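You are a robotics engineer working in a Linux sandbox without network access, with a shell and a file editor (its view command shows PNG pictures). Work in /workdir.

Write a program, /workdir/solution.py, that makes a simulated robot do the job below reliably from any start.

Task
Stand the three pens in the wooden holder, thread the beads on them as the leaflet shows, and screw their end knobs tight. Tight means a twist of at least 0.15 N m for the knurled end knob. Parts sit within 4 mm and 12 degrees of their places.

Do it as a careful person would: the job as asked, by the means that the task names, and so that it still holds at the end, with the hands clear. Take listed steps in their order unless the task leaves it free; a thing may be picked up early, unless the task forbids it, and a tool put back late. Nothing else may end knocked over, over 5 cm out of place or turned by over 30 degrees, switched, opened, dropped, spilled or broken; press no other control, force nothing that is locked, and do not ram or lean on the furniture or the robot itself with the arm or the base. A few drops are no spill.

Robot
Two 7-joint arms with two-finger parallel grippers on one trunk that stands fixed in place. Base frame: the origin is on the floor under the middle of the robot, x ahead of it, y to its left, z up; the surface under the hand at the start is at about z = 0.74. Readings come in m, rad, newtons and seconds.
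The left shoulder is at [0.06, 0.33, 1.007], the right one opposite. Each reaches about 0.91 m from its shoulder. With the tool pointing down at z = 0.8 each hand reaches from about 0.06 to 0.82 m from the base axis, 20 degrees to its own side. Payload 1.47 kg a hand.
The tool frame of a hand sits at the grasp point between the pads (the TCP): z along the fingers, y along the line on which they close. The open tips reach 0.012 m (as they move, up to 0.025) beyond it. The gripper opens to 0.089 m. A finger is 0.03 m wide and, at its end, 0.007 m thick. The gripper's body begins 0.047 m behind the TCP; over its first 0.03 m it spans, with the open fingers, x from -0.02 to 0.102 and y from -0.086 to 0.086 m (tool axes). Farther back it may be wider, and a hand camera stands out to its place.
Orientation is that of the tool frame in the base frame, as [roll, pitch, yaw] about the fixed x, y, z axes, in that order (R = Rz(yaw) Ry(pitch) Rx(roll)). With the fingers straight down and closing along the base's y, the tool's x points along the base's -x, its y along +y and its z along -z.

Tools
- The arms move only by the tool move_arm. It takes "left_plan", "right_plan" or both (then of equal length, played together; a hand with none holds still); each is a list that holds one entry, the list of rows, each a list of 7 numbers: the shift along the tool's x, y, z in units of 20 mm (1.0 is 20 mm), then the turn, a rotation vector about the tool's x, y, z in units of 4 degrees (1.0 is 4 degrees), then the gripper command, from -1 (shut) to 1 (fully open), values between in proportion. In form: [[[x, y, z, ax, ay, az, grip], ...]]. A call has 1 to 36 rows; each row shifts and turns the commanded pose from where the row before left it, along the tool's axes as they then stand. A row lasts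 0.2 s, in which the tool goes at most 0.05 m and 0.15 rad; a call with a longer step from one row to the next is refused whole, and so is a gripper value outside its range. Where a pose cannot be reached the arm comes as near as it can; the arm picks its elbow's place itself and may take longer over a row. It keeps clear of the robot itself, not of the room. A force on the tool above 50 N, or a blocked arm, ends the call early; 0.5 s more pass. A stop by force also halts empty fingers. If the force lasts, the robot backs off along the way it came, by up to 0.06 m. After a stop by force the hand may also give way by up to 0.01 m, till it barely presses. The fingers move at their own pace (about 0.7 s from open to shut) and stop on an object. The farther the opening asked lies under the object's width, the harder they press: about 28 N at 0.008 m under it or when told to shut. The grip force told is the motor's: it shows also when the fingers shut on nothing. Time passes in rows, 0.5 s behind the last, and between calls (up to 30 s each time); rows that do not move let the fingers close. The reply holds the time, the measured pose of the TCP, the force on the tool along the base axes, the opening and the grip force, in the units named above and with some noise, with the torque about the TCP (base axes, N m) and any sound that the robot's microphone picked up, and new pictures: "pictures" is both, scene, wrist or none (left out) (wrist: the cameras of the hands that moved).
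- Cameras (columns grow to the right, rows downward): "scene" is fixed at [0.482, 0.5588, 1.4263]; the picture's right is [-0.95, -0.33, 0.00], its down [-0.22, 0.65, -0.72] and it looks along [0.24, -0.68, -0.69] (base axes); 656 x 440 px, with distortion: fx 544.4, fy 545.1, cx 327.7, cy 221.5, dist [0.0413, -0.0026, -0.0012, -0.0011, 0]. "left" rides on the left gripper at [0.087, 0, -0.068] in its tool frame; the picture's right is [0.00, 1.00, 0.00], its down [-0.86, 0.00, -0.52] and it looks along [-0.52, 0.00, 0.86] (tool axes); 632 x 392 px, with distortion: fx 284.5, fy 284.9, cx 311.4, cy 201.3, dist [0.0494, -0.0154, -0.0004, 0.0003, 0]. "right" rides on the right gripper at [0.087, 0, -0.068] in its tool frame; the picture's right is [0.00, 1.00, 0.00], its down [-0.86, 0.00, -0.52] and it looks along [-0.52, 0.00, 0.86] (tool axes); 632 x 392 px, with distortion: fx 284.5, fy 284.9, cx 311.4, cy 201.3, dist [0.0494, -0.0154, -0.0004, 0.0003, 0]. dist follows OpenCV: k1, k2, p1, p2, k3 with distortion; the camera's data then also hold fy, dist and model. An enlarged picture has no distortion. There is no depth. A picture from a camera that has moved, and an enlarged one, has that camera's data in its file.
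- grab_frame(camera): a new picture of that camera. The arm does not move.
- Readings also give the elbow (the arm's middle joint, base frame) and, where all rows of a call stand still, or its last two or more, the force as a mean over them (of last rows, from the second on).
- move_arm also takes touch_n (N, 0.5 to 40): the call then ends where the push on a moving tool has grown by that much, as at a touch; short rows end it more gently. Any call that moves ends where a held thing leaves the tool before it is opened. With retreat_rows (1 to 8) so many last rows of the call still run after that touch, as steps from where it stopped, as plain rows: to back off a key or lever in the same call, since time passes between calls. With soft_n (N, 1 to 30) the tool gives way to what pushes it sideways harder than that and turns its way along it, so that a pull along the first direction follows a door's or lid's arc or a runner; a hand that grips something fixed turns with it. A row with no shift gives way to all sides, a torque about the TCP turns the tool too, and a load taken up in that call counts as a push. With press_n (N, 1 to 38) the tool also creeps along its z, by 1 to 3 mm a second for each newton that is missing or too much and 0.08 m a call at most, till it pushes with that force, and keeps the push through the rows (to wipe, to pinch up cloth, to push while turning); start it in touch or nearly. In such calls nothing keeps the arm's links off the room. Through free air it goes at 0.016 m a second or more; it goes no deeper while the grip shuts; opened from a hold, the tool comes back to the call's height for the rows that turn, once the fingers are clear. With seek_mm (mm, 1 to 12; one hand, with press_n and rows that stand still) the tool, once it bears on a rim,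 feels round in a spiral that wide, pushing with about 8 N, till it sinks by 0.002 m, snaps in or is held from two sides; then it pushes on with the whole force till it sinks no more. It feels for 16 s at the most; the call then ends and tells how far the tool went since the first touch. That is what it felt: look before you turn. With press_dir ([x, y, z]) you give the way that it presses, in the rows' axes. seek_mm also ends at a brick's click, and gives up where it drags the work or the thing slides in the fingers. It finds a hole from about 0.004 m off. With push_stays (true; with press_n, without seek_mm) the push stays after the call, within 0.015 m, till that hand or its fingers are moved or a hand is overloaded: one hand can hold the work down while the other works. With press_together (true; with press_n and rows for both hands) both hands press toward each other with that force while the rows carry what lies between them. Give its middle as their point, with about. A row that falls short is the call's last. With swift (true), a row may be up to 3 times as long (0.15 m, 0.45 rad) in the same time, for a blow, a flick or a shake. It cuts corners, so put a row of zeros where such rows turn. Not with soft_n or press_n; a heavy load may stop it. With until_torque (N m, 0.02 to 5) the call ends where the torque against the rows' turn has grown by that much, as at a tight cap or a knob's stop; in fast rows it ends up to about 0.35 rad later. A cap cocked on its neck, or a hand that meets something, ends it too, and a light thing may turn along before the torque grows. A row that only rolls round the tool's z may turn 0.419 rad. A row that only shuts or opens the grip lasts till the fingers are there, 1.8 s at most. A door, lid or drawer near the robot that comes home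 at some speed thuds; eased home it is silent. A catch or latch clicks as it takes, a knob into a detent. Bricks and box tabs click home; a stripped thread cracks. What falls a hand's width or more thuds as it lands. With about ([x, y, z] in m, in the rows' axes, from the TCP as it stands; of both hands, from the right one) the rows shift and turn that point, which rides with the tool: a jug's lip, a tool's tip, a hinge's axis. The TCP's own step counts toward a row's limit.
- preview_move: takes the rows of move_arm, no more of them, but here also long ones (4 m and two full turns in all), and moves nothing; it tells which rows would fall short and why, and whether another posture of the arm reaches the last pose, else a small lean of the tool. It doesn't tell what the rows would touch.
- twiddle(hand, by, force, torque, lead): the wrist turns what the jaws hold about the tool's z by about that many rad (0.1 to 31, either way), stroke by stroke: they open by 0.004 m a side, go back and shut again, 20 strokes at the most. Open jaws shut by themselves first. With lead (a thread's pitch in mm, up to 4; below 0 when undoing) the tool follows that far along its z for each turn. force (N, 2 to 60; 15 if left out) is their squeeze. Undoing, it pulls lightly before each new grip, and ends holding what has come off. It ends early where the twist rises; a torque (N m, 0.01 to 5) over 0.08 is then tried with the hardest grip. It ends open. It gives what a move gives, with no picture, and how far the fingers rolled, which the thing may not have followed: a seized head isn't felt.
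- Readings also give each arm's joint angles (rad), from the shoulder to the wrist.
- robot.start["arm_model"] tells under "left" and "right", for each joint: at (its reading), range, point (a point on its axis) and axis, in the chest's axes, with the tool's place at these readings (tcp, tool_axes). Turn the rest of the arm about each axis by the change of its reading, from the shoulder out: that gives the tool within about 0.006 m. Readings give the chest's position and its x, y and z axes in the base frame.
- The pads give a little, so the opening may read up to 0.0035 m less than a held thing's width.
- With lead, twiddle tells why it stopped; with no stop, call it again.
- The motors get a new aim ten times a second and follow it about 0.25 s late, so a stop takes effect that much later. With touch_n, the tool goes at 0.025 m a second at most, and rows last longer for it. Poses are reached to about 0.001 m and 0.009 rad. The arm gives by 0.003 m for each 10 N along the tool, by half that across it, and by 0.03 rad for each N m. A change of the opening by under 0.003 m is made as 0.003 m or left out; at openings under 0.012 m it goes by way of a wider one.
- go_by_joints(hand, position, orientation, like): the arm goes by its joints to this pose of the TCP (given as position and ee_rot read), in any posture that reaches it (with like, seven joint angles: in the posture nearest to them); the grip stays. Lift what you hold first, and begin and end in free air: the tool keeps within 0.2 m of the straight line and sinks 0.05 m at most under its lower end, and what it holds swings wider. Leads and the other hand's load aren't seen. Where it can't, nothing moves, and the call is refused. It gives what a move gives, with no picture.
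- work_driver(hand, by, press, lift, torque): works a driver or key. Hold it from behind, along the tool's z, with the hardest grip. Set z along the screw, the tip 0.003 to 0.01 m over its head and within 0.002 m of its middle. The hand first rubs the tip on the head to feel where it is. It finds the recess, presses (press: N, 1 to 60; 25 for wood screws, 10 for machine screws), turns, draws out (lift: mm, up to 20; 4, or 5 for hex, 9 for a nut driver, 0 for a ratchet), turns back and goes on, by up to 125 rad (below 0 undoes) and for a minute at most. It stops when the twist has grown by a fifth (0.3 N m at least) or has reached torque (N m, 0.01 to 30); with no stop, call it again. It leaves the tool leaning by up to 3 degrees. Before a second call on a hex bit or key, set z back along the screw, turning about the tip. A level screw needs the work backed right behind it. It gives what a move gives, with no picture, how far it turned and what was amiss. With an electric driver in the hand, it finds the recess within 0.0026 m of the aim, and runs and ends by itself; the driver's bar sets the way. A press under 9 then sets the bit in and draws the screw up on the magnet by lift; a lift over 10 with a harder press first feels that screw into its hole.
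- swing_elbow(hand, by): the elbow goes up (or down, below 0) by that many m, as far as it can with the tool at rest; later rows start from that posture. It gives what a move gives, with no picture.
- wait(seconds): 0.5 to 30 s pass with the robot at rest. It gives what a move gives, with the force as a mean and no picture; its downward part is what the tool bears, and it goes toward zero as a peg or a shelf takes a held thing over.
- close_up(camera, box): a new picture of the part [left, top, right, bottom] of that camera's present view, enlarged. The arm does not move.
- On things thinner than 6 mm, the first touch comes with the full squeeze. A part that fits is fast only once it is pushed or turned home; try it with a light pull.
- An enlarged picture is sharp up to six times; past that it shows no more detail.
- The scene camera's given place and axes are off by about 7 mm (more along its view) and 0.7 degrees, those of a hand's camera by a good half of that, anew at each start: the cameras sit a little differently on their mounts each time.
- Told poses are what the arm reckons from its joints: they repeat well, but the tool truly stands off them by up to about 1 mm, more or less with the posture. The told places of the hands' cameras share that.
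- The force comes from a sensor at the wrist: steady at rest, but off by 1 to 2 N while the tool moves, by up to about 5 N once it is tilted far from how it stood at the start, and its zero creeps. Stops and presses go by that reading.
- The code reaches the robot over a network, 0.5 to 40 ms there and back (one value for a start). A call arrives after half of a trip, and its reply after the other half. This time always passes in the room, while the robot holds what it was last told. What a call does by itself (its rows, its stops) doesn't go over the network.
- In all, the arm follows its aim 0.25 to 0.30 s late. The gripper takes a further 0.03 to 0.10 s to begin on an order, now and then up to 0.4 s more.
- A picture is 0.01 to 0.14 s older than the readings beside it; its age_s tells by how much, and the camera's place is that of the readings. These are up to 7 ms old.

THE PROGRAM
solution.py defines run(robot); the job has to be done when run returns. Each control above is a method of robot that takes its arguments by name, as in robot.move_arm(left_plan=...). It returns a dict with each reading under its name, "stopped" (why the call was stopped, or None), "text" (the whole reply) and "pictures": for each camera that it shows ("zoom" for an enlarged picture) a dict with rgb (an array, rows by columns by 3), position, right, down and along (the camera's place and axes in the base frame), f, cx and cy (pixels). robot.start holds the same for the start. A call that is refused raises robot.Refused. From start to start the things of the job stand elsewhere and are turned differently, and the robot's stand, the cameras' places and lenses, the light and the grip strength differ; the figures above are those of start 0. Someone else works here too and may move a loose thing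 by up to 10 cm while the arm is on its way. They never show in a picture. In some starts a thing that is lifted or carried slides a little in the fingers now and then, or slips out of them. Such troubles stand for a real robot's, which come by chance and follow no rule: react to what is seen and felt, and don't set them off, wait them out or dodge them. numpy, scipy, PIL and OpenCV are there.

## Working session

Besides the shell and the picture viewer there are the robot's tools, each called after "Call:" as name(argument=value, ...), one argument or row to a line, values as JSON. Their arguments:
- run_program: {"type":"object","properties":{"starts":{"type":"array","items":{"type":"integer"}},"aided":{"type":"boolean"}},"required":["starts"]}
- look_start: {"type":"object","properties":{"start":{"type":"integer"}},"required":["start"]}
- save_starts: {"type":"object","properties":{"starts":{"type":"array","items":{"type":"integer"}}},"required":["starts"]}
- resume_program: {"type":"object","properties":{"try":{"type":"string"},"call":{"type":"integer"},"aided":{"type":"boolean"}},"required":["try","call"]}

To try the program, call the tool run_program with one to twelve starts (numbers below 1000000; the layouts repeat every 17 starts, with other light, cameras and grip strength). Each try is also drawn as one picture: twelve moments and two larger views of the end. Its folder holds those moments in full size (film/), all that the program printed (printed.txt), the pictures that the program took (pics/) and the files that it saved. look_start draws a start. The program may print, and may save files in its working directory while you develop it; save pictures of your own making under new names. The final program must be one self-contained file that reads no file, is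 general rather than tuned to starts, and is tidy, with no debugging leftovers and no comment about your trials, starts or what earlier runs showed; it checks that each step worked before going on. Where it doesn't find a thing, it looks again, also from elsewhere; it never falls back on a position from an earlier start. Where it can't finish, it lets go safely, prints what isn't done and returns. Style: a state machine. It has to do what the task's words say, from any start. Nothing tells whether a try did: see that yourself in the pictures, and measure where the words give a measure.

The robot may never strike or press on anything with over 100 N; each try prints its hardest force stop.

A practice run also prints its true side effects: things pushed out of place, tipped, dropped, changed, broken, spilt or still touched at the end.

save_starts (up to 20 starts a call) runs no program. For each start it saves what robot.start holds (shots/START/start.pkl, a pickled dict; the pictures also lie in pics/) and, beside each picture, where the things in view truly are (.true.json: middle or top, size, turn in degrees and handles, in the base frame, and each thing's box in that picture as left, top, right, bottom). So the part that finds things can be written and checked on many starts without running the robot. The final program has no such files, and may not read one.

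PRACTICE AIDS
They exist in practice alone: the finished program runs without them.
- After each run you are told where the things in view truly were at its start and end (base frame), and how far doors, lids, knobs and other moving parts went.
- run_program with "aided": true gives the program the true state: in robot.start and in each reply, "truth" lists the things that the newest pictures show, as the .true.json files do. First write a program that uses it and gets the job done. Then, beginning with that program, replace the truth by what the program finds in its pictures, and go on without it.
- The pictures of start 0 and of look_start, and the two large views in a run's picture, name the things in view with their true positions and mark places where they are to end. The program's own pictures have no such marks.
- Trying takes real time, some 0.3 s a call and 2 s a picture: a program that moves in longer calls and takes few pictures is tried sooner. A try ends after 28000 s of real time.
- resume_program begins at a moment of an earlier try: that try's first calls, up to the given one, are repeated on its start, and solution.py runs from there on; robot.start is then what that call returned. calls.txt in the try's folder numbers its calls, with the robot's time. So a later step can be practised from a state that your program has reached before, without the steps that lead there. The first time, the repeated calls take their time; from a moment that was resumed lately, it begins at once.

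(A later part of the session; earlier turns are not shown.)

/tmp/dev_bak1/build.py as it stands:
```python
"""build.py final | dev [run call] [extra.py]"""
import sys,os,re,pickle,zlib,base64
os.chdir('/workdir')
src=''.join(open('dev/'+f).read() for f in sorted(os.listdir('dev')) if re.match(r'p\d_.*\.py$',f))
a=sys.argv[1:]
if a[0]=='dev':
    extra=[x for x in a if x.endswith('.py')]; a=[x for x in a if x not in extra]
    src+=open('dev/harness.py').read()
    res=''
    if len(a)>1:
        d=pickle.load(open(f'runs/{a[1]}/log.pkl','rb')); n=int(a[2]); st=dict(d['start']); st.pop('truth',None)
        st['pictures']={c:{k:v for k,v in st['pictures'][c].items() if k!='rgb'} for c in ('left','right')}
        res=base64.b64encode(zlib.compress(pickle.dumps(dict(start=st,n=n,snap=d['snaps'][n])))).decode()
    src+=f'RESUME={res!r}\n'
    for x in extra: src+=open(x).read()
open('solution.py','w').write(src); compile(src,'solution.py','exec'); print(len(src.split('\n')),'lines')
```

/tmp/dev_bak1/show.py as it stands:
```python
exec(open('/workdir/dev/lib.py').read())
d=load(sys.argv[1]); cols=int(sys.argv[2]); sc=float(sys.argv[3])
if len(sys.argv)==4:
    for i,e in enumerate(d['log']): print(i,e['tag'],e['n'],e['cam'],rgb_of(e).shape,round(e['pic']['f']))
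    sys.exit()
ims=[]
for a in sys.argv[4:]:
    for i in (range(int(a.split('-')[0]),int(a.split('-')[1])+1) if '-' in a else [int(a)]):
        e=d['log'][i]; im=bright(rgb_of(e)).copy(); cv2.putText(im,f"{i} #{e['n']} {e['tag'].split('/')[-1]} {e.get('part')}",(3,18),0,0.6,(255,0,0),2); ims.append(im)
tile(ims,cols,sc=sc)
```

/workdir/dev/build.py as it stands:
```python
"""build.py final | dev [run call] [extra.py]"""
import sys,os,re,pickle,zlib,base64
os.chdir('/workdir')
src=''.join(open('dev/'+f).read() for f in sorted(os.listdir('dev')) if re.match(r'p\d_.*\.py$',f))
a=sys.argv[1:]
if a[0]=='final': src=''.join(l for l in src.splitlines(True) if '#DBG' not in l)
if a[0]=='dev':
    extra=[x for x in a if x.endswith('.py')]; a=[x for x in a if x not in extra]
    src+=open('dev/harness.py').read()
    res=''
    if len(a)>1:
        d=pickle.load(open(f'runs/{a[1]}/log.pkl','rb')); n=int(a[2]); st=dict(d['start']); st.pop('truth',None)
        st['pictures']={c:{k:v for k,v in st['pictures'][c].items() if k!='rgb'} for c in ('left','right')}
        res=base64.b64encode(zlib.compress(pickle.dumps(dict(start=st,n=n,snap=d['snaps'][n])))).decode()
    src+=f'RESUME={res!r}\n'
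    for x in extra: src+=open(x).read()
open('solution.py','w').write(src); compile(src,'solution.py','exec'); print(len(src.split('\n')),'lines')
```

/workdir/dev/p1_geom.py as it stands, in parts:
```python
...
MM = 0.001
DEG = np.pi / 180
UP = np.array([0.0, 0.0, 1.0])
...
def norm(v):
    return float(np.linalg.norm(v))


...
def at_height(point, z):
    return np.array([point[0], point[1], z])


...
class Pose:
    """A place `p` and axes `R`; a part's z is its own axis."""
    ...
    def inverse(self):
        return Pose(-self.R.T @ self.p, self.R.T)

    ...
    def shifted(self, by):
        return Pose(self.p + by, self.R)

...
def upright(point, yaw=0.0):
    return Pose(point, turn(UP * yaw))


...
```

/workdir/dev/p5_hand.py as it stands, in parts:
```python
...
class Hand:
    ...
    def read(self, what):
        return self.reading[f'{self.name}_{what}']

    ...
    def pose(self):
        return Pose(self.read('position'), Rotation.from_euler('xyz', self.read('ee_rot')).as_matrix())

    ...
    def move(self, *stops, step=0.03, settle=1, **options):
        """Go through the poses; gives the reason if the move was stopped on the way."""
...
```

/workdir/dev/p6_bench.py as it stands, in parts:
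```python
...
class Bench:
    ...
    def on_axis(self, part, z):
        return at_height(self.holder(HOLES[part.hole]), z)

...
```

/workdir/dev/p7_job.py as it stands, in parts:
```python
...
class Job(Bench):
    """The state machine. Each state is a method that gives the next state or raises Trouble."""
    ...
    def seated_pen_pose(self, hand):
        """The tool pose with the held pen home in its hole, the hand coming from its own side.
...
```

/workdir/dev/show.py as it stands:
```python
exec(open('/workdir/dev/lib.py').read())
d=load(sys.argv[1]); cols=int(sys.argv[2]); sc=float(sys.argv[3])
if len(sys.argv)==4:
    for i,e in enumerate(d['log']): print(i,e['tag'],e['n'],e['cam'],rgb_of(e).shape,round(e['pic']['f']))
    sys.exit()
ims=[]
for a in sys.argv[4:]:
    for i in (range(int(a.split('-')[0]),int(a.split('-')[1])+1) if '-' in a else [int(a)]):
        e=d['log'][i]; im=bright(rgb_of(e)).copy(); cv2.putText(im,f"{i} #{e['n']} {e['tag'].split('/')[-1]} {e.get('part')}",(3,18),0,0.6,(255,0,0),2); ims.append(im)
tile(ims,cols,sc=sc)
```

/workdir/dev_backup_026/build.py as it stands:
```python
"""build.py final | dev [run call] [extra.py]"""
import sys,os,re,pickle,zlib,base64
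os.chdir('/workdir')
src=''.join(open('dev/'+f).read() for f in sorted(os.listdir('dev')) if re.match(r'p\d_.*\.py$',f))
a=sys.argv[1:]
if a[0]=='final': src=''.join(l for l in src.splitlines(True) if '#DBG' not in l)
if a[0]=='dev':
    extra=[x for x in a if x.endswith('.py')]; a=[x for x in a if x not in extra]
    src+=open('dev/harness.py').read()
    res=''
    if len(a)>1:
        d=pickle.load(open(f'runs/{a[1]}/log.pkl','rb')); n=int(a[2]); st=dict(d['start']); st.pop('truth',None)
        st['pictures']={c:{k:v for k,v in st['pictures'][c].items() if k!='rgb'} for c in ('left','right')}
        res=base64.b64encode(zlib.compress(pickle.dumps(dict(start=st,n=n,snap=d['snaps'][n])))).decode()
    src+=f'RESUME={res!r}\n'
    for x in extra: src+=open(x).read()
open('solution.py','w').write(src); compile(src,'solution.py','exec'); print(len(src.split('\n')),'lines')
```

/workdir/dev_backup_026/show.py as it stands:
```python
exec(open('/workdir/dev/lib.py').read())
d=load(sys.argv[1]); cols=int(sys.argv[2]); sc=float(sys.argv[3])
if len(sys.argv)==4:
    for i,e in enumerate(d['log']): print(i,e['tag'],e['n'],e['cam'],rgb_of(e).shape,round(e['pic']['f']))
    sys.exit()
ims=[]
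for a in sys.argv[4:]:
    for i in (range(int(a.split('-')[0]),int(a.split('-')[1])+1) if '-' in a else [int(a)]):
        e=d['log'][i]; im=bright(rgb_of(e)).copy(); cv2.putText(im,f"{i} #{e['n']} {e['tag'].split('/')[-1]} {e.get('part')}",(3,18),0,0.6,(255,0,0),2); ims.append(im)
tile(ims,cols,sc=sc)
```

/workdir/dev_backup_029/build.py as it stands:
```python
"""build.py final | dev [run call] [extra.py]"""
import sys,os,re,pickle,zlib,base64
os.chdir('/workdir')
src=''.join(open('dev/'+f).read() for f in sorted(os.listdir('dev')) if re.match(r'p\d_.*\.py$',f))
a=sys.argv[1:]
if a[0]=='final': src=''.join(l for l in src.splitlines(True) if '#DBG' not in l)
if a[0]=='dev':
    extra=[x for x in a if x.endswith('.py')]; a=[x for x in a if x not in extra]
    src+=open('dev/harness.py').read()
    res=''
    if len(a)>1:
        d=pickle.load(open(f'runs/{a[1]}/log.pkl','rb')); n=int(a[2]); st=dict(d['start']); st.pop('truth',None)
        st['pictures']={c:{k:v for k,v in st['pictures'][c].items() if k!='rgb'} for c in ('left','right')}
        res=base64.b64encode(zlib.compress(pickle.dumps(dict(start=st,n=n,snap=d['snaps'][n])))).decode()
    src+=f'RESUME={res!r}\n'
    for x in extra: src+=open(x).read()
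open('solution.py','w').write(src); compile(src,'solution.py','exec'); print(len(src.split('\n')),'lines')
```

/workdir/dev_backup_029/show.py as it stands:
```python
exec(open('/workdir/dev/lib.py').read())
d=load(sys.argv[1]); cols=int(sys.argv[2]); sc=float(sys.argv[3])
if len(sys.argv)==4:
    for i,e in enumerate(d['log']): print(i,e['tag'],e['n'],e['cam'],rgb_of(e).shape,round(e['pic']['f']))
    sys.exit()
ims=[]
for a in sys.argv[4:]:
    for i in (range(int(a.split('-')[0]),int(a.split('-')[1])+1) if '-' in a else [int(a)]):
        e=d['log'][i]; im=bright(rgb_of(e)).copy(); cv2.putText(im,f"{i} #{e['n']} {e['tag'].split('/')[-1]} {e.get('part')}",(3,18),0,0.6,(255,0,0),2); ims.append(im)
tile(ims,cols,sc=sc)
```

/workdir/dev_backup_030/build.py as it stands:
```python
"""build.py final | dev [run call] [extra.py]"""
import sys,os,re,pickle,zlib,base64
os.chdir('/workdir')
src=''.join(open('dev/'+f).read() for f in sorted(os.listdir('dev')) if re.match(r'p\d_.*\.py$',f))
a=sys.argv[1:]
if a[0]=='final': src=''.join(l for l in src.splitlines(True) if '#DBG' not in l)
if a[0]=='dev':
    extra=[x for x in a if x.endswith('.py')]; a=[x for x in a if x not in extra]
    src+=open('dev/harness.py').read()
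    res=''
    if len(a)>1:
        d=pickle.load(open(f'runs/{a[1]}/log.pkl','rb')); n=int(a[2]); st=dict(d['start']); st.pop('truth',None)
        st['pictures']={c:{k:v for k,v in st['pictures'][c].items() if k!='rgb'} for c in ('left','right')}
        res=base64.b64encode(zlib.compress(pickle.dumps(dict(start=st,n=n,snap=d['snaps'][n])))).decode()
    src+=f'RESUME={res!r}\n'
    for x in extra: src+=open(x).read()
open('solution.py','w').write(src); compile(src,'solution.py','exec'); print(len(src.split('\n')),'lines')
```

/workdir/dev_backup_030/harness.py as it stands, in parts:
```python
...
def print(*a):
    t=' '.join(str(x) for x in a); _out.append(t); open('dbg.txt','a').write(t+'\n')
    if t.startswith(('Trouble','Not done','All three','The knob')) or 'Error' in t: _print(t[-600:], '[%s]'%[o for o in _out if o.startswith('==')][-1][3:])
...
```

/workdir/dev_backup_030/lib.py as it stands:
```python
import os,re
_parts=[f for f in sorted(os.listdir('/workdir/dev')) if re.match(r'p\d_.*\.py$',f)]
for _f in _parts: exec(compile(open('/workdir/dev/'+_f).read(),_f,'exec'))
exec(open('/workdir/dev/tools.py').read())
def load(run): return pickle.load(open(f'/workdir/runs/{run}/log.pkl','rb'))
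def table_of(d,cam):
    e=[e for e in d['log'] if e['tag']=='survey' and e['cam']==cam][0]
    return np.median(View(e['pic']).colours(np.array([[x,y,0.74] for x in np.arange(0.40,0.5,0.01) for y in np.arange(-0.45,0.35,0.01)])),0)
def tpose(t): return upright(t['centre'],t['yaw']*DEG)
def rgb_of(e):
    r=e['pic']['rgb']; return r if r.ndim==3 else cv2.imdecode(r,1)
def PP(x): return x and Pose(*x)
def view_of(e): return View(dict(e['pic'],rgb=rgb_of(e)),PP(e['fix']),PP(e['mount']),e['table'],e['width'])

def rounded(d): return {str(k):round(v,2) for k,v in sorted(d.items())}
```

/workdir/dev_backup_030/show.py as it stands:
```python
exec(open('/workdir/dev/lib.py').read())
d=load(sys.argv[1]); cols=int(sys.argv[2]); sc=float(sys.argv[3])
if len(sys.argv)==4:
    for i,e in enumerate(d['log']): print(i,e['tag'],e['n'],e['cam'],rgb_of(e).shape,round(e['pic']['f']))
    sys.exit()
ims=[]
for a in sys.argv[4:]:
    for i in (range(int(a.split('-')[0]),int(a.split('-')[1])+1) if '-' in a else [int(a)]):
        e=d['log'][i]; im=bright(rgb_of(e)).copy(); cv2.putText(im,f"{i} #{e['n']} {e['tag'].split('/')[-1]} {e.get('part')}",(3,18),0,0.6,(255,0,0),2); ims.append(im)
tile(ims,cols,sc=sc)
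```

```bash
cd /workdir && awk '/^== 166 /,/^== 320/' runs/032_start21/dbg.txt | cut -c1-220 | head -90; python dev/show.py 032_start21 3 0.6 | awk '$3>165 && $3<230'
```

```text
== 166 thread_bead white round bead t=243
   DROP at [ 0.43  -0.049  0.929]
Trouble: test drop.
== 169 recover white round bead t=248
== 172 find_part white round bead t=251
   candidate [ 0.378 -0.046  0.754] [(0.36, 40), (0.35, 32), (0.4, 36), (0.68, 61), (0.66, 33), (0.53, 37)] [ 0.377 -0.043  0.752] [ 0.207 -0.628  0.75 ]
      tint [-0.421 -0.04  -0.098] white 0.78
   candidate [ 0.536 -0.276  0.754] [(0.26, 23), (0.23, 16), (0.24, 21), (0.34, 31), (0.33, 17), (0.33, 17)] [ 0.539 -0.274  0.751] [-0.94   0.055  0.335]
   candidate [0.5   0.052 0.754] [(0.08, 9), (0.12, 11), (0.21, 19), (0.16, 15), (0.21, 11), (0.29, 14)] [0.487 0.057 0.755] [-0.294  0.956  0.005]
   candidate [0.416 0.008 0.754] [(0.19, 21), (0.17, 15), (0.23, 20), (0.21, 23), (0.3, 15), (0.37, 18)] [0.41  0.019 0.76 ] [-0.002 -0.691 -0.723]
   candidate [ 0.538 -0.316  0.754] [(0.19, 17), (0.2, 14), (0.13, 9), (0.17, 16), (0.15, 11), (0.26, 12)] [ 0.539 -0.311  0.754] [ 0.002 -0.     1.   ]
   candidate [ 0.462 -0.39   0.754] [(0.2, 18), (0.38, 21), (0.24, 17), (0.31, 28), (0.52, 22), (0.36, 33)] [ 0.471 -0.382  0.748] [0.147 0.989 0.013]
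   candidate [ 0.378 -0.044  0.754] [(0.43, 47), (0.37, 33), (0.45, 41), (0.64, 58), (0.5, 25), (0.75, 37)] [ 0.377 -0.042  0.752] [ 0.059 -0.666  0.743]
      tint [-0.361 -0.052 -0.112] white 0.88
   candidate [ 0.522 -0.248  0.754] [(0.08, 8), (0.12, 8), (0.12, 11), (0.21, 19), (0.2, 10), (0.21, 10)] [ 0.517 -0.249  0.753] [0.716 0.27  0.644]
   candidate [ 0.52  -0.188  0.754] [(0.05, 6), (0.08, 7), (0.08, 8), (0.15, 13), (0.18, 9), (0.19, 9)] [ 0.515 -0.187  0.752] [0.774 0.321 0.546]
   candidate [ 0.518 -0.172  0.754] [(0.06, 6), (0.06, 5), (0.09, 8), (0.33, 10), (0.51, 9), (0.52, 9)] [ 0.529 -0.172  0.756] [ 0.011 -1.     0.002]
   candidate [ 0.362 -0.01   0.754] [(0.25, 27), (0.25, 23), (0.26, 24), (0.28, 31), (0.4, 20), (0.45, 23)] [0.358 0.002 0.759] [ 0.056 -0.719 -0.693]
   candidate [0.318 0.03  0.754] [(0.17, 19), (0.15, 14), (0.22, 20), (0.32, 28), (0.34, 17), (0.39, 20)] [0.324 0.031 0.751] [-0.386 -0.653  0.651]
   candidate [ 0.356 -0.048  0.754] [(0.09, 10), (0.2, 18), (0.17, 15), (0.21, 23), (0.36, 18), (0.46, 23)] [ 0.36  -0.045  0.752] [-0.484  0.512 -0.71 ]
   candidate [ 0.696 -0.16   0.754] [(0.42, 47), (0.88, 79), (0.4, 36)] [ 0.696 -0.162  0.752] [0.002 0.002 1.   ]
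   candidate [ 0.378 -0.044  0.754] [(0.25, 21), (0.52, 25), (0.49, 21), (0.52, 45), (0.45, 25), (0.55, 43)] [ 0.378 -0.044  0.752] [ 0.158 -0.491  0.857]
   candidate [ 0.638 -0.166  0.754] [(0.98, 107), (0.64, 57), (0.56, 50)] [ 0.636 -0.163  0.752] [ 0.003 -0.004  1.   ]
      tint [-1.17  -0.067 -0.166] blue 0.04
   candidate [ 0.728 -0.286  0.754] [(0.2, 22), (0.17, 15), (0.23, 21), (0.31, 28), (0.32, 16), (0.33, 16)] [ 0.733 -0.274  0.751] [ 0.214 -0.737  0.641]
   candidate [ 0.56  -0.288  0.754] [(0.16, 18), (0.17, 15), (0.2, 18), (0.21, 19), (0.32, 16), (0.27, 13)] [ 0.571 -0.274  0.751] [-0.423 -0.906  0.019]
   candidate [ 0.718 -0.09   0.754] [(0.15, 12), (0.09, 8), (0.18, 14), (0.18, 17), (0.24, 12), (0.24, 12)] [ 0.713 -0.078  0.755] [ 0.394  0.904 -0.167]
   swing right [ 0.2  0.   0.   2.  -0.   0.9  0.1] [ 0.1 -0.1 -0.1  2.1  0.1  0.9 -0.4] [0.0941, -0.33, 1.3031] [-0.1 -0.5 -0.5]
   candidate [0.558 0.284 0.754] [(0.44, 49), (0.46, 41), (0.89, 80)] [0.551 0.286 0.753] [ 0.013 -0.01   1.   ]
   candidate [0.556 0.172 0.754] [(0.3, 33), (0.36, 33), (0.76, 68)] [0.546 0.174 0.753] [0.008 0.003 1.   ]
   candidate [0.556 0.228 0.754] [(0.38, 42), (0.42, 37), (0.89, 81)] [0.549 0.23  0.753] [0.007 0.001 1.   ]
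   candidate [0.612 0.292 0.754] [(0.17, 19), (0.22, 19), (0.33, 30), (0.33, 36), (0.4, 20), (0.43, 22)] [0.606 0.296 0.754] [ 0.149 -0.625  0.766]
   swing left [ 0.1  0.   0.1  2.  -0.   0.9  0.1] [-0.  -0.1  0.   2.1  0.1  1.  -0.4] [0.0938, 0.3281, 1.3029] [-0.6  0.1  0.3]
   candidate [ 0.376 -0.044  0.754] [(0.47, 43), (0.43, 30), (0.53, 37), (0.53, 59), (0.35, 32), (0.54, 49)] [ 0.378 -0.045  0.752] [ 0.021 -0.548  0.837]
   candidate [ 0.608 -0.288  0.754] [(0.13, 12), (0.18, 16), (0.18, 13), (0.21, 23), (0.29, 15), (0.32, 14)] [ 0.608 -0.293  0.753] [-0.189  0.441  0.877]
   candidate [ 0.604 -0.326  0.754] [(0.12, 11), (0.16, 12), (0.15, 13), (0.23, 20), (0.31, 11), (0.22, 11)] [ 0.599 -0.325  0.754] [ 0.1   -0.805  0.584]
   candidate [ 0.532 -0.102  0.754] [(0.24, 26), (0.19, 17), (0.29, 26), (0.41, 37), (0.38, 19), (0.37, 19)] [ 0.54  -0.107  0.747] [-0.798  0.034  0.602]
   candidate [ 0.532 -0.156  0.754] [(0.09, 10), (0.11, 10), (0.13, 12), (0.21, 19), (0.24, 12), (0.17, 12)] [ 0.541 -0.147  0.752] [-0.857 -0.369  0.36 ]
   candidate [ 0.546 -0.288  0.754] [(0.16, 18), (0.15, 14), (0.24, 22), (0.34, 31), (0.34, 17), (0.37, 17)] [ 0.54  -0.275  0.755] [-0.785 -0.344  0.515]
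   candidate [ 0.528 -0.13   0.754] [(0.07, 8), (0.12, 11), (0.16, 14), (0.18, 16), (0.29, 14), (0.22, 11)] [ 0.52  -0.125  0.757] [-0.988 -0.026  0.152]
   swing right [ 0.1 -0.2 -0.   2.2 -0.   1.1  0.1] [ 0.1 -0.1 -0.1  2.1  0.1  1.  -0.4] [0.0949, -0.3301, 1.3029] [ 0.4 -0.9 -0.3]
   candidate [0.618 0.38  0.754] [(0.21, 23), (0.17, 16), (0.21, 19), (0.34, 30), (0.33, 23), (0.4, 20)] [0.611 0.393 0.756] [-0.048 -0.997  0.061]
   candidate [0.558 0.284 0.754] [(0.38, 42), (0.41, 37), (0.92, 83)] [0.551 0.286 0.754] [ 0.006 -0.001  1.   ]
   candidate [0.55  0.176 0.754] [(0.29, 32), (0.31, 28), (0.77, 69)] [0.547 0.173 0.752] [0.003 0.007 1.   ]
   candidate [0.556 0.23  0.754] [(0.37, 41), (0.37, 33), (0.84, 76)] [0.549 0.23  0.753] [0.002 0.006 1.   ]
   candidate [0.626 0.466 0.754] [(0.08, 9), (0.16, 13), (0.1, 9), (0.22, 19), (0.23, 14), (0.31, 15)] [0.627 0.455 0.749] [ 0.482  0.564 -0.671]
   candidate [0.61  0.294 0.754] [(0.21, 23), (0.2, 18), (0.3, 27), (0.29, 32), (0.33, 17), (0.41, 21)] [0.603 0.3   0.753] [ 0.195 -0.626  0.755]
   candidate [0.598 0.164 0.754] [(0.18, 20), (0.19, 17), (0.2, 18), (0.27, 24), (0.29, 15), (0.38, 19)] [0.597 0.172 0.753] [-0.023 -1.     0.006]
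   swing left [ 0.  -0.2  0.1  2.2  0.   1.   0. ] [ 0.  -0.1  0.   2.1  0.1  1.  -0.4] [0.096, 0.3279, 1.303] [ 0.4 -0.4  0.1]
   candidate [ 0.376 -0.044  0.754] [(0.44, 48), (0.42, 38), (0.49, 44), (0.63, 69), (0.58, 29), (0.74, 37)] [ 0.376 -0.044  0.752] [ 0.068 -0.573  0.816]
      tint [-0.19  -0.055 -0.115] white 0.9
   candidate [ 0.464 -0.392  0.754] [(0.1, 9), (0.13, 9), (0.11, 10), (0.18, 16), (0.26, 13), (0.2, 14)] [ 0.475 -0.392  0.752] [ 0.976 -0.102  0.192]
   swing right [ 0.2 -0.5  0.3  2.4  0.1  1.1  0.2] [ 0.1 -0.1 -0.   2.1  0.1  1.  -0.4] [0.0939, -0.329, 1.3032] [-0.3  0.8  0. ]
   candidate [0.46  0.07  0.754] [(0.1, 10), (0.1, 9), (0.11, 10), (0.22, 16), (0.21, 10), (0.23, 11)] [0.464 0.073 0.753] [ 0.244 -0.722  0.647]
   candidate [0.472 0.372 0.754] [(0.14, 12), (0.14, 10), (0.14, 12), (0.21, 24), (0.26, 18), (0.26, 18)] [0.476 0.381 0.756] [ 0.333  0.928 -0.168]
   candidate [0.334 0.032 0.754] [(0.08, 9), (0.11, 10), (0.15, 13), (0.26, 23), (0.26, 13), (0.24, 12)] [0.33  0.02  0.756] [-0.431  0.849  0.307]
   candidate [0.518 0.268 0.754] [(0.08, 9), (0.16, 4), (0.1, 9), (0.14, 12), (0.19, 10), (0.16, 8)] [0.509 0.273 0.757] [ 1.     0.005 -0.012]
   candidate [0.524 0.312 0.754] [(0.25, 28), (0.28, 20), (0.32, 26), (0.41, 33), (0.58, 20), (0.52, 20)] [0.534 0.316 0.754] [-0.559  0.242  0.793]
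   swing left [ 0.2 -0.5  0.3  2.5  0.1  1.1  0.2] [ 0.1 -0.1 -0.   2.1  0.1  1.  -0.4] [0.0939, 0.3292, 1.3029] [-0.4 -0.6 -0.5]
   candidate [ 0.696 -0.162  0.754] [(0.39, 43), (0.87, 78), (0.32, 29)] [ 0.696 -0.162  0.752] [0.001 0.001 1.   ]
   candidate [ 0.84  -0.196  0.754] [(0.12, 11), (0.27, 11), (0.14, 13), (0.29, 26), (0.26, 13), (0.34, 24)] [ 0.837 -0.195  0.753] [-0.861  0.504  0.061]
   candidate [0.772 0.104 0.754] [(0.22, 6), (0.17, 12), (0.14, 10), (0.22, 14), (0.41, 9), (0.2, 11)] [0.786 0.095 0.752] [-0.997 -0.056 -0.049]
   candidate [0.778 0.046 0.754] [(0.13, 15), (0.24, 19), (0.22, 20), (0.27, 24), (0.46, 23), (0.4, 20)] [0.783 0.034 0.753] [-1.    -0.015  0.019]
   candidate [0.556 0.222 0.754] [(0.36, 33), (0.36, 25), (0.85, 76)] [0.548 0.23  0.751] [ 0.008 -0.011  1.   ]
   candidate [0.558 0.27  0.754] [(0.39, 25), (0.41, 16), (0.49, 25), (0.42, 40), (0.65, 22), (0.63, 38)] [0.556 0.275 0.756] [ 0.504 -0.854 -0.129]
   candidate [0.554 0.168 0.754] [(0.25, 28), (0.36, 33), (0.83, 75)] [0.546 0.174 0.752] [ 0.01  -0.012  1.   ]
   candidate [0.61  0.27  0.754] [(0.15, 14), (0.17, 12), (0.26, 24), (0.31, 29), (0.27, 18), (0.5, 28)] [0.606 0.276 0.758] [-0.153 -0.987 -0.039]
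   candidate [ 0.406 -0.046  0.754] [(0.26, 6), (0.35, 10), (0.14, 9), (0.27, 13), (0.3, 12), (0.72, 9)] [ 0.396 -0.037  0.761] [0.692 0.722 0.015]
   candidate [0.664 0.27  0.754] [(0.16, 14), (0.21, 14), (0.33, 29), (0.43, 32), (0.35, 17), (0.56, 33)] [0.66  0.276 0.756] [ 0.036 -0.999 -0.022]
   swing right [ 0.4  0.4  0.1  1.6 -0.2  0.9  0.4] [ 0.  -0.1 -0.   2.1  0.1  1.  -0.4] [0.0949, -0.3291, 1.3029] [0.8 0.9 0.7]
   candidate [ 0.694 -0.166  0.754] [(0.4, 44), (0.86, 77), (0.3, 27)] [ 0.696 -0.162  0.753] [ 0.003 -0.001  1.   ]
   candidate [0.796 0.268 0.754] [(0.22, 20), (0.24, 15), (0.2, 18), (0.33, 36), (0.38, 24), (0.32, 29)] [0.802 0.264 0.751] [-0.419 -0.875  0.241]
   candidate [0.772 0.114 0.754] [(0.08, 9), (0.13, 12), (0.13, 12), (0.23, 21), (0.32, 16), (0.44, 22)] [0.784 0.114 0.756] [ 0.198 -0.657 -0.727]
   candidate [0.554 0.168 0.754] [(0.37, 40), (0.41, 37), (0.85, 76)] [0.547 0.173 0.753] [ 0.008 -0.013  1.   ]
   candidate [0.556 0.224 0.754] [(0.36, 32), (0.41, 29), (0.87, 78)] [0.548 0.23  0.752] [ 0.006 -0.012  1.   ]
   candidate [0.66  0.15  0.754] [(0.27, 30), (0.31, 28), (0.39, 36), (0.33, 36), (0.42, 21), (0.42, 30)] [0.656 0.147 0.753] [0.002 0.    1.   ]
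   candidate [0.854 0.224 0.754] [(0.17, 16), (0.21, 15), (0.19, 17), (0.36, 32), (0.21, 14), (0.32, 23)] [0.85  0.228 0.754] [ 0.501 -0.744  0.441]
   candidate [0.606 0.152 0.754] [(0.25, 27), (0.22, 20), (0.39, 35), (0.35, 38), (0.26, 18), (0.5, 35)] [0.601 0.15  0.754] [ 0.236 -0.941  0.242]
   candidate [0.56  0.278 0.754] [(0.39, 35), (0.39, 28), (0.79, 55)] [0.551 0.285 0.752] [ 0.009 -0.011  1.   ]
   swing left [ 0.4  0.4  0.1  1.6 -0.2  0.9  0.4] [ 0.  -0.1 -0.   2.1  0.1  1.  -0.4] [0.0948, 0.3289, 1.303] [ 0.4 -0.8  0. ]
   candidate [ 0.378 -0.046  0.754] [(0.28, 31), (0.25, 23), (0.36, 33), (0.76, 68), (0.3, 27), (0.43, 30)] [ 0.378 -0.042  0.753] [-0.823 -0.529  0.208]
      tint [-0.514 -0.029 -0.066] white 0.52
   candidate [0.55  0.164 0.754] [(0.24, 26), (0.28, 25), (0.74, 66)] [0.546 0.174 0.751] [-0.    -0.012  1.   ]
   candidate [0.568 0.122 0.754] [(0.12, 11), (0.1, 9), (0.12, 11), (0.3, 23), (0.22, 11), (0.21, 10)] [0.577 0.115 0.749] [-0.006  0.727  0.686]
   candidate [ 0.636 -0.162  0.754] [(0.86, 95), (0.52, 47), (0.45, 41)] [ 0.636 -0.163  0.752] [-0.001  0.004  1.   ]
      tint [-1.496 -0.052 -0.135] blue 0.03
   candidate [0.526 0.25  0.754] [(0.14, 15), (0.24, 13), (0.27, 18), (0.38, 31), (0.42, 15), (0.23, 16)] [0.534 0.246 0.748] [-0.838 -0.151  0.524]
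   candidate [ 0.538 -0.276  0.754] [(0.23, 21), (0.24, 17), (0.26, 18), (0.38, 34), (0.19, 17), (0.23, 16)] [ 0.54  -0.274  0.751] [-0.802  0.273  0.532]
   swing right [ 0.4  0.2  0.3  1.8 -0.1  1.1  0.4] [ 0.  -0.1  0.   2.1  0.1  1.  -0.4] [0.0951, -0.328, 1.3029] [0.5 0.6 0.1]
   candidate [ 0.376 -0.048  0.754] [(0.35, 39), (0.33, 30), (0.47, 42), (0.68, 61), (0.63, 31), (0.61, 42)] [ 0.377 -0.043  0.751] [ 0.185 -0.704  0.685]
59 find_part/see_turned/candidates 174 right (392, 632, 3) 284
60 find_part/see_turned 175 right (389, 632, 3) 1462
61 find_part/see_turned 176 right (389, 632, 3) 1343
62 find_part/see_turned 177 right (389, 632, 3) 1180
63 find_part/see_turned 178 right (389, 632, 3) 1360
64 find_part/see_turned 179 right (389, 632, 3) 1344
65 find_part/see_turned 180 right (389, 632, 3) 1576
66 find_part/see_turned/candidates 182 right (392, 632, 3) 284
67 find_part/see_turned 183 right (389, 632, 3) 1327
68 find_part/see_turned 184 right (389, 632, 3) 1230
69 find_part/see_turned 185 right (389, 632, 3) 1178
70 find_part/see_turned 186 right (389, 632, 3) 1152
71 find_part/see_turned 187 right (389, 632, 3) 1330
72 find_part/see_turned 188 right (389, 632, 3) 1392
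73 find_part/see_turned 189 right (389, 632, 3) 1363
74 find_part/see_turned/candidates 191 right (392, 632, 3) 284
75 find_part/see_turned 192 right (389, 632, 3) 1284
76 find_part/see_turned 193 right (389, 632, 3) 1698
77 find_part/see_turned 194 right (389, 632, 3) 1353
78 find_part/see_turned 195 right (389, 632, 3) 1256
79 find_part/see_turned 196 right (389, 632, 3) 1462
80 find_part/see_turned 197 right (389, 632, 3) 1226
81 find_part/see_turned/candidates 201 left (392, 632, 3) 284
82 find_part/see_turned 202 left (389, 632, 3) 1533
83 find_part/see_turned 203 left (389, 632, 3) 1500
84 find_part/see_turned 204 left (389, 632, 3) 1502
85 find_part/see_turned 205 left (389, 632, 3) 1463
86 find_part/see_turned/candidates 209 right (392, 632, 3) 284
87 find_part/see_turned 210 right (389, 632, 3) 1657
88 find_part/see_turned 211 right (389, 632, 3) 1164
89 find_part/see_turned 212 right (389, 632, 3) 1185
90 find_part/see_turned 213 right (389, 632, 3) 1303
91 find_part/see_turned 214 right (389, 632, 3) 1301
92 find_part/see_turned 215 right (389, 632, 3) 1292
93 find_part/see_turned 216 right (389, 632, 3) 1301
94 find_part/see_turned/candidates 220 left (392, 632, 3) 284
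95 find_part/see_turned 221 left (389, 632, 3) 1228
96 find_part/see_turned 222 left (389, 632, 3) 1329
97 find_part/see_turned 223 left (389, 632, 3) 1332
98 find_part/see_turned 224 left (389, 632, 3) 1335
99 find_part/see_turned 225 left (389, 632, 3) 1203
100 find_part/see_turned 226 left (389, 632, 3) 1228
101 find_part/see_turned 227 left (389, 632, 3) 1228
```

```bash
cd /workdir && python dev/show.py 032_start21 3 0.8 59 60 66 67 76 87
```

```text
(no output)
```

View /workdir/v/a.png

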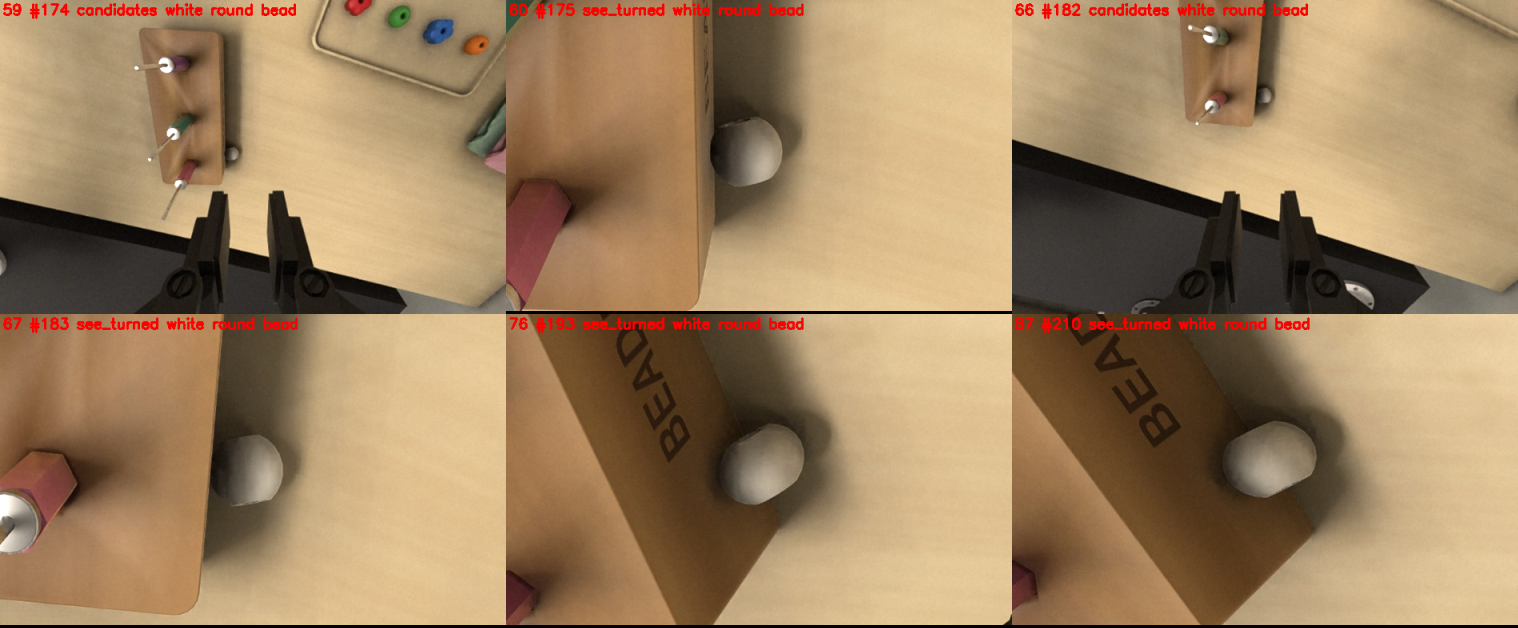

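```bash
cd /workdir && cat runs/*/dbg.txt | grep -h 'Trouble' | sed -E 's/(white|orange|green|red|yellow|blue|pink|teal|purple) //g; s/(round|flower) //; s/[0-9.-]+/N/g' | cut -c1-110 | sort | uniq -c | sort -rn | head -40; echo; grep -h 'stopped:' runs/*/dbg.txt | sed -E 's/[0-9.-]+/N/g' | cut -c1-150 | sort | uniq -c | sort -rn | head; echo; grep -h -i 'sound' runs/*/dbg.txt | sed -E 's/[0-9.-]+/N/g' | cut -c1-120| sort | uniq -c | sort -rn | head; ls runs | wc -l
```

```text
     30 Trouble: the pen does not go into its holeN
     10 Trouble: the knob does not come tightN
     10 Trouble: left arm: the pose is out of reachN
      9 Trouble: right arm: the pose is out of reachN
      8 Trouble: right arm: stopped in row N (right hand): the force on the tool passed its limit at N N (the readings
      7 Trouble: the holder is not in sightN
      4 Trouble: the knob of the pen is not where it wasN
      4 Trouble: the fingers met something beside the knob of the penN
      4 Trouble: right arm: stopped in row N (right hand): the arm was blocked (forearm on something outside); the com
      3 Trouble: the holder was movedN
      3 Trouble: the bead is nowhere in sight and in reachN
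      2 Trouble: the knob of the pen cannot be reachedN
      2 Trouble: the holder is not where it wasN
      1 Trouble: the rod is not in sightN
      1 Trouble: the pen is not in the fingersN
      1 Trouble: the pen has slid in the fingersN
      1 Trouble: the knob of the pen is not in its placeN
      1 Trouble: the knob is not on its penN
      1 Trouble: the fingers met something beside the beadN
      1 Trouble: the bead does not go onto the rodN
      1 Trouble: test dropN

      8    [call N move_arm stopped: stopped in row N (right hand): the force on the tool passed its limit at N N (the readings are from after the stop); the 
      4    [call N move_arm stopped: stopped in row N (right hand): the arm was blocked (forearm on something outside); the commanded pose is now the measured

58
```

```bash
cd /workdir && cat > dev/slides.py <<'E'
import re,glob,sys,numpy as np
for f in sorted(glob.glob('runs/%s_*/dbg.txt'%(sys.argv[1] if len(sys.argv)>1 else '0[23]*'))):
    out=[];n=0;st=''
    for l in open(f):
        if l.startswith('=='): st=l.split()[1]
        v=[np.array(x.split(),float) for x in re.findall(r'\[([-0-9. e]+)\]',l)]
        if l.startswith('   held [') and len(v)>=3:
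            n+=1; d=np.linalg.norm(v[0]-v[1]); t=np.degrees(np.arccos(min(1,abs(v[2][2]))))
            if d>2.0 or t>4: out.append('%s:%.1fmm/%.0f'%(st,d,t))
        if l.startswith('   held pen') and len(v)>=2:
            if np.linalg.norm(v[0])>2.5 or abs(v[1][1])>1.5: out.append('%s:pen %.1fmm/%.0f'%(st,np.linalg.norm(v[0]),v[1][1]))
    if n: print(f[5:-8],n,' '.join(out[:12]))
E
python dev/slides.py
```

```text
022_start0 20 
022_start4 20 
027_start11 22 
027_start4 24 119:pen 2.2mm/-2
027_start8 24 
030_start17 24 
030_start18 24 
030_start19 26 155:1.6mm/23 155:0.3mm/42
030_start20 24 
030_start22 24 64:pen 3.2mm/1 254:2.5mm/0
030_start24 24 
030_start26 24 
030_start27 22 184:0.8mm/10 328:2.2mm/0
030_start29 24 
030_start31 24 107:pen 2.5mm/-2 242:2.3mm/0 314:2.2mm/11 314:0.1mm/9
031_start25 24 141:pen 12.3mm/-3 157:pen 12.7mm/-0
031_start27 24 237:3.0mm/0 261:2.6mm/0 358:1.9mm/19
031_start32 24 
031_start33 24 184:2.2mm/12 184:0.5mm/12 492:1.5mm/7 492:0.2mm/7
031_start40 24 
031_start46 24 97:pen 2.5mm/-2 130:pen 2.7mm/-2
```

```bash
cd /workdir && grep -h -E 'stand_pen|seated|held pen|hole ' runs/031_start33/dbg.txt | cut -c1-200; cat dev/ed.py; cat > dev/x5.py <<'E'

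_rock=Job.rock_pen
def _try(self,hand,part):
    seated=self.seated_pen_pose(hand); H=lambda: round((hand.pose.p[2]-seated.p[2])/MM,1)
    st=hand.move(seated.shifted(UP*0.014),step=0.002,touch_n=12)
    print('   firm',st and st[:30],H(),hand.read('contact_force'),hand.width)
    if H()>17:
        ax=upright(self.on_axis(part,0)); a0=hand.aim
        down=(a0.R.T@-UP).tolist()
        for ang in (10,-10,0):
            z=hand.aim.p[2]-a0.p[2]
            st=hand.move((ax*upright([0,0,0],ang*DEG)*ax.inverse()*a0).shifted(UP*z),step=0.003,press_n=6,press_dir=down)
            print('   twist',ang,st and st[:30],H(),hand.read('contact_force'),hand.width)
            if H()<17: break
    if H()<17:
        st=hand.move(Pose(at_height(hand.aim.p,seated.p[2]+0.003),hand.aim.R),step=0.003,touch_n=8); print('   rest',st and st[:30],H(),hand.read('contact_force')); return True
    return _rock(self,hand,part)
Job.rock_pen=_try
Job.pick_turned=lambda self: None
E

```

```text
== 61 stand_pen pink pen t=98
   held pen [-0.781 -0.414 -0.641] [-0.244  0.335  0.031] {'barrel': 0.96, 'collar': 0.96, 'cone': 0.61, 'end': 0.62, 'rod': 0.91} 0.0137
   held pen [1.454 0.106 0.096] [ 0.051 -0.857  0.273] {'barrel': 0.83, 'collar': 0.95, 'cone': 0.68, 'end': 0.62, 'rod': 0.93} 0.0137
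   hole [ 0.349 -0.52   0.002] 0.77 24 [-0.183, 0.347, 0.449, 2.443, 1.429, 1.23, -2.733]
   seated stopped in row 8 (le 0 -104 [-0.286 -0.112 22.595] [1.5, -3.6, 1.6]
== 93 stand_pen teal pen t=141
   held pen [ 0.456 -0.299  0.806] [-0.25   0.887  0.276] {'barrel': 0.85, 'collar': 0.96, 'cone': 0.81, 'end': 0.35, 'rod': 0.91} 0.0137
   held pen [ 1.16   0.025 -0.329] [ 0.033 -1.077  0.147] {'barrel': 0.8, 'collar': 0.91, 'cone': 0.84, 'end': 0.44, 'rod': 0.93} 0.0137
   hole [0.075 0.254 0.009] 0.95 24 [-0.367, 0.494, 0.581, 2.288, 1.293, 1.178, -2.649]
   seated stopped in row 8 (le 2 -103 [-0.947  0.154 22.166] [1.6, -3.8, 2.2]
== 125 stand_pen purple pen t=183
   held pen [ 0.805 -0.019  0.851] [-0.094 -0.108  0.044] {'barrel': 0.73, 'collar': 0.96, 'cone': 0.81, 'end': 0.36, 'rod': 0.93} 0.0137
   held pen [ 1.169 -0.223 -1.391] [-0.078 -1.451 -0.051] {'barrel': 0.68, 'collar': 0.8, 'cone': 0.84, 'end': 0.45, 'rod': 0.92} 0.0137
   hole [ 0.312 -0.622  0.004] 0.69 24 [-0.333, 0.6, 0.511, 2.101, 1.206, 1.218, -2.571]
   seated stopped in row 8 (le 2 -103 [-0.503  0.455 21.538] [1.7, -3.3, 2.1]
margins {'left elbow': (0.467, 129, 'stand_pen'), 'left': (0.24, 'q7', 71, 'stand_pen'), 'right elbow': (0.371, 699, 'tighten_knob/withdraw'), 'right': (0.16, 'q7', 451, 'tighten_knob/stroke')} t 1027
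def sub(f,a,b,n=1):
    f='/workdir/dev/'+[x for x in __import__('os').listdir('/workdir/dev') if x.startswith(f)][0]
    s=open(f).read(); assert s.count(a)>=1,(f,a); assert n==0 or s.count(a)==n,(f,a,s.count(a)); open(f,'w').write(s.replace(a,b))
```

```bash
cd /workdir && python dev/build.py dev dev/x5.py
```

```text
2131 lines
```

Call:
run_program(
  starts=[33,20,46],
  aided=true,
)

```text
start 33: the program ran to its end; ended at 227 s after 159 calls; force stops 0; side effects: none; picture: runs/033_start33/film.png
truly, at the start (base frame, m): wooden pen holder middle [0.722, -0.017, 0.761], turned -4.0 degrees; pink bead pen middle [0.703, 0.17, 0.758], turned -6.0 degrees; white round bead middle [0.67, -0.251, 0.752], turned -91.0 degrees; red flower bead middle [0.612, -0.159, 0.752], turned -91.0 degrees; yellow round bead middle [0.729, -0.298, 0.752], turned -91.0 degrees; teal bead pen middle [0.697, 0.115, 0.758], turned -6.0 degrees; orange round bead middle [0.609, -0.296, 0.752], turned -91.0 degrees; white flower bead middle [0.731, -0.207, 0.752], turned -91.0 degrees; blue round bead middle [0.672, -0.159, 0.752], turned -91.0 degrees; purple bead pen middle [0.709, 0.226, 0.758], turned -6.0 degrees; green round bead middle [0.611, -0.204, 0.752], turned -91.0 degrees; yellow flower bead middle [0.669, -0.298, 0.752], turned -91.0 degrees; pink round bead middle [0.732, -0.16, 0.752], turned -91.0 degrees; knurled end knob middle [0.608, 0.238, 0.752], turned 84.0 degrees; knurled end knob middle [0.602, 0.182, 0.752], turned 84.0 degrees; knurled end knob middle [0.595, 0.126, 0.752], turned 84.0 degrees
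truly, at the end (base frame, m): wooden pen holder middle [0.412, 0.013, 0.761], turned 16.0 degrees; pink bead pen middle [0.36, -0.002, 0.816], turned -104.0 degrees; white round bead middle [0.67, -0.251, 0.752], turned -91.0 degrees; red flower bead middle [0.612, -0.159, 0.752], turned -91.0 degrees; yellow round bead middle [0.729, -0.298, 0.752], turned -91.0 degrees; teal bead pen middle [0.412, 0.012, 0.816], turned -104.0 degrees; orange round bead middle [0.609, -0.296, 0.752], turned -91.0 degrees; white flower bead middle [0.731, -0.207, 0.752], turned -91.0 degrees; blue round bead middle [0.672, -0.159, 0.752], turned -91.0 degrees; purple bead pen middle [0.466, 0.028, 0.816], turned -104.0 degrees; green round bead middle [0.611, -0.204, 0.752], turned -91.0 degrees; yellow flower bead middle [0.669, -0.298, 0.752], turned -91.0 degrees; pink round bead middle [0.732, -0.16, 0.752], turned -91.0 degrees; knurled end knob middle [0.608, 0.238, 0.752], turned 84.0 degrees; knurled end knob middle [0.602, 0.182, 0.752], turned 84.0 degrees; knurled end knob middle [0.595, 0.126, 0.752], turned 84.0 degrees

start 20: the program ran to its end; ended at 232 s after 155 calls; force stops 0; side effects: none; picture: runs/033_start20/film.png
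truly, at the start (base frame, m): wooden pen holder middle [0.633, -0.073, 0.761], turned -169.0 degrees; pink bead pen middle [0.657, 0.149, 0.758], turned -2.0 degrees; white round bead middle [0.573, -0.293, 0.752], turned -91.0 degrees; red flower bead middle [0.515, -0.2, 0.752], turned -91.0 degrees; yellow round bead middle [0.632, -0.34, 0.752], turned -91.0 degrees; teal bead pen middle [0.655, 0.093, 0.758], turned -2.0 degrees; orange round bead middle [0.512, -0.337, 0.752], turned -91.0 degrees; white flower bead middle [0.634, -0.249, 0.752], turned -91.0 degrees; blue round bead middle [0.575, -0.201, 0.752], turned -91.0 degrees; purple bead pen middle [0.658, 0.205, 0.758], turned -2.0 degrees; green round bead middle [0.514, -0.245, 0.752], turned -91.0 degrees; yellow flower bead middle [0.572, -0.339, 0.752], turned -91.0 degrees; pink round bead middle [0.635, -0.202, 0.752], turned -91.0 degrees; knurled end knob middle [0.556, 0.207, 0.752], turned 88.0 degrees; knurled end knob middle [0.555, 0.151, 0.752], turned 88.0 degrees; knurled end knob middle [0.553, 0.095, 0.752], turned 88.0 degrees
truly, at the end (base frame, m): wooden pen holder middle [0.412, 0.014, 0.761], turned -164.0 degrees; pink bead pen middle [0.466, 0.031, 0.816], turned -104.0 degrees; white round bead middle [0.573, -0.293, 0.752], turned -91.0 degrees; red flower bead middle [0.515, -0.2, 0.752], turned -91.0 degrees; yellow round bead middle [0.632, -0.34, 0.752], turned -91.0 degrees; teal bead pen middle [0.413, 0.016, 0.816], turned -104.0 degrees; orange round bead middle [0.512, -0.337, 0.752], turned -91.0 degrees; white flower bead middle [0.634, -0.249, 0.752], turned -91.0 degrees; blue round bead middle [0.575, -0.201, 0.752], turned -91.0 degrees; purple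 bead pen middle [0.358, -0.001, 0.816], turned -104.0 degrees; green round bead middle [0.514, -0.245, 0.752], turned -91.0 degrees; yellow flower bead middle [0.572, -0.339, 0.752], turned -91.0 degrees; pink round bead middle [0.635, -0.202, 0.752], turned -91.0 degrees; knurled end knob middle [0.556, 0.207, 0.752], turned 88.0 degrees; knurled end knob middle [0.555, 0.151, 0.752], turned 88.0 degrees; knurled end knob middle [0.553, 0.095, 0.752], turned 88.0 degrees

start 46: the program ran to its end; ended at 242 s after 169 calls; force stops 0; side effects: none; picture: runs/033_start46/film.png
truly, at the start (base frame, m): wooden pen holder middle [0.779, -0.081, 0.761], turned -130.0 degrees; pink bead pen middle [0.754, 0.135, 0.758], turned -3.0 degrees; white round bead middle [0.709, -0.318, 0.752], turned -86.0 degrees; red flower bead middle [0.642, -0.231, 0.752], turned -86.0 degrees; yellow round bead middle [0.773, -0.359, 0.752], turned -86.0 degrees; teal bead pen middle [0.751, 0.079, 0.758], turned -3.0 degrees; orange round bead middle [0.653, -0.368, 0.752], turned -86.0 degrees; white flower bead middle [0.765, -0.268, 0.752], turned -86.0 degrees; blue round bead middle [0.702, -0.226, 0.752], turned -86.0 degrees; purple bead pen middle [0.757, 0.191, 0.758], turned -3.0 degrees; green round bead middle [0.646, -0.276, 0.752], turned -86.0 degrees; yellow flower bead middle [0.713, -0.364, 0.752], turned -86.0 degrees; pink round bead middle [0.762, -0.221, 0.752], turned -86.0 degrees; knurled end knob middle [0.655, 0.196, 0.752], turned 87.0 degrees; knurled end knob middle [0.652, 0.14, 0.752], turned 87.0 degrees; knurled end knob middle [0.649, 0.084, 0.752], turned 87.0 degrees
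truly, at the end (base frame, m): wooden pen holder middle [0.413, 0.017, 0.761], turned -161.0 degrees; pink bead pen middle [0.467, 0.036, 0.816], turned -101.0 degrees; white round bead middle [0.709, -0.318, 0.752], turned -86.0 degrees; red flower bead middle [0.642, -0.231, 0.752], turned -86.0 degrees; yellow round bead middle [0.773, -0.359, 0.752], turned -86.0 degrees; teal bead pen middle [0.412, 0.016, 0.816], turned -102.0 degrees; orange round bead middle [0.653, -0.368, 0.752], turned -86.0 degrees; white flower bead middle [0.765, -0.268, 0.752], turned -86.0 degrees; blue round bead middle [0.702, -0.226, 0.752], turned -86.0 degrees; purple bead pen middle [0.36, -0.001, 0.816], turned -101.0 degrees; green round bead middle [0.646, -0.276, 0.752], turned -86.0 degrees; yellow flower bead middle [0.713, -0.364, 0.752], turned -86.0 degrees; pink round bead middle [0.762, -0.221, 0.752], turned -86.0 degrees; knurled end knob middle [0.652, 0.14, 0.752], turned 87.0 degrees; knurled end knob middle [0.649, 0.084, 0.752], turned 87.0 degrees; blue flower bead middle [0.649, -0.323, 0.752], turned -86.0 degrees
```

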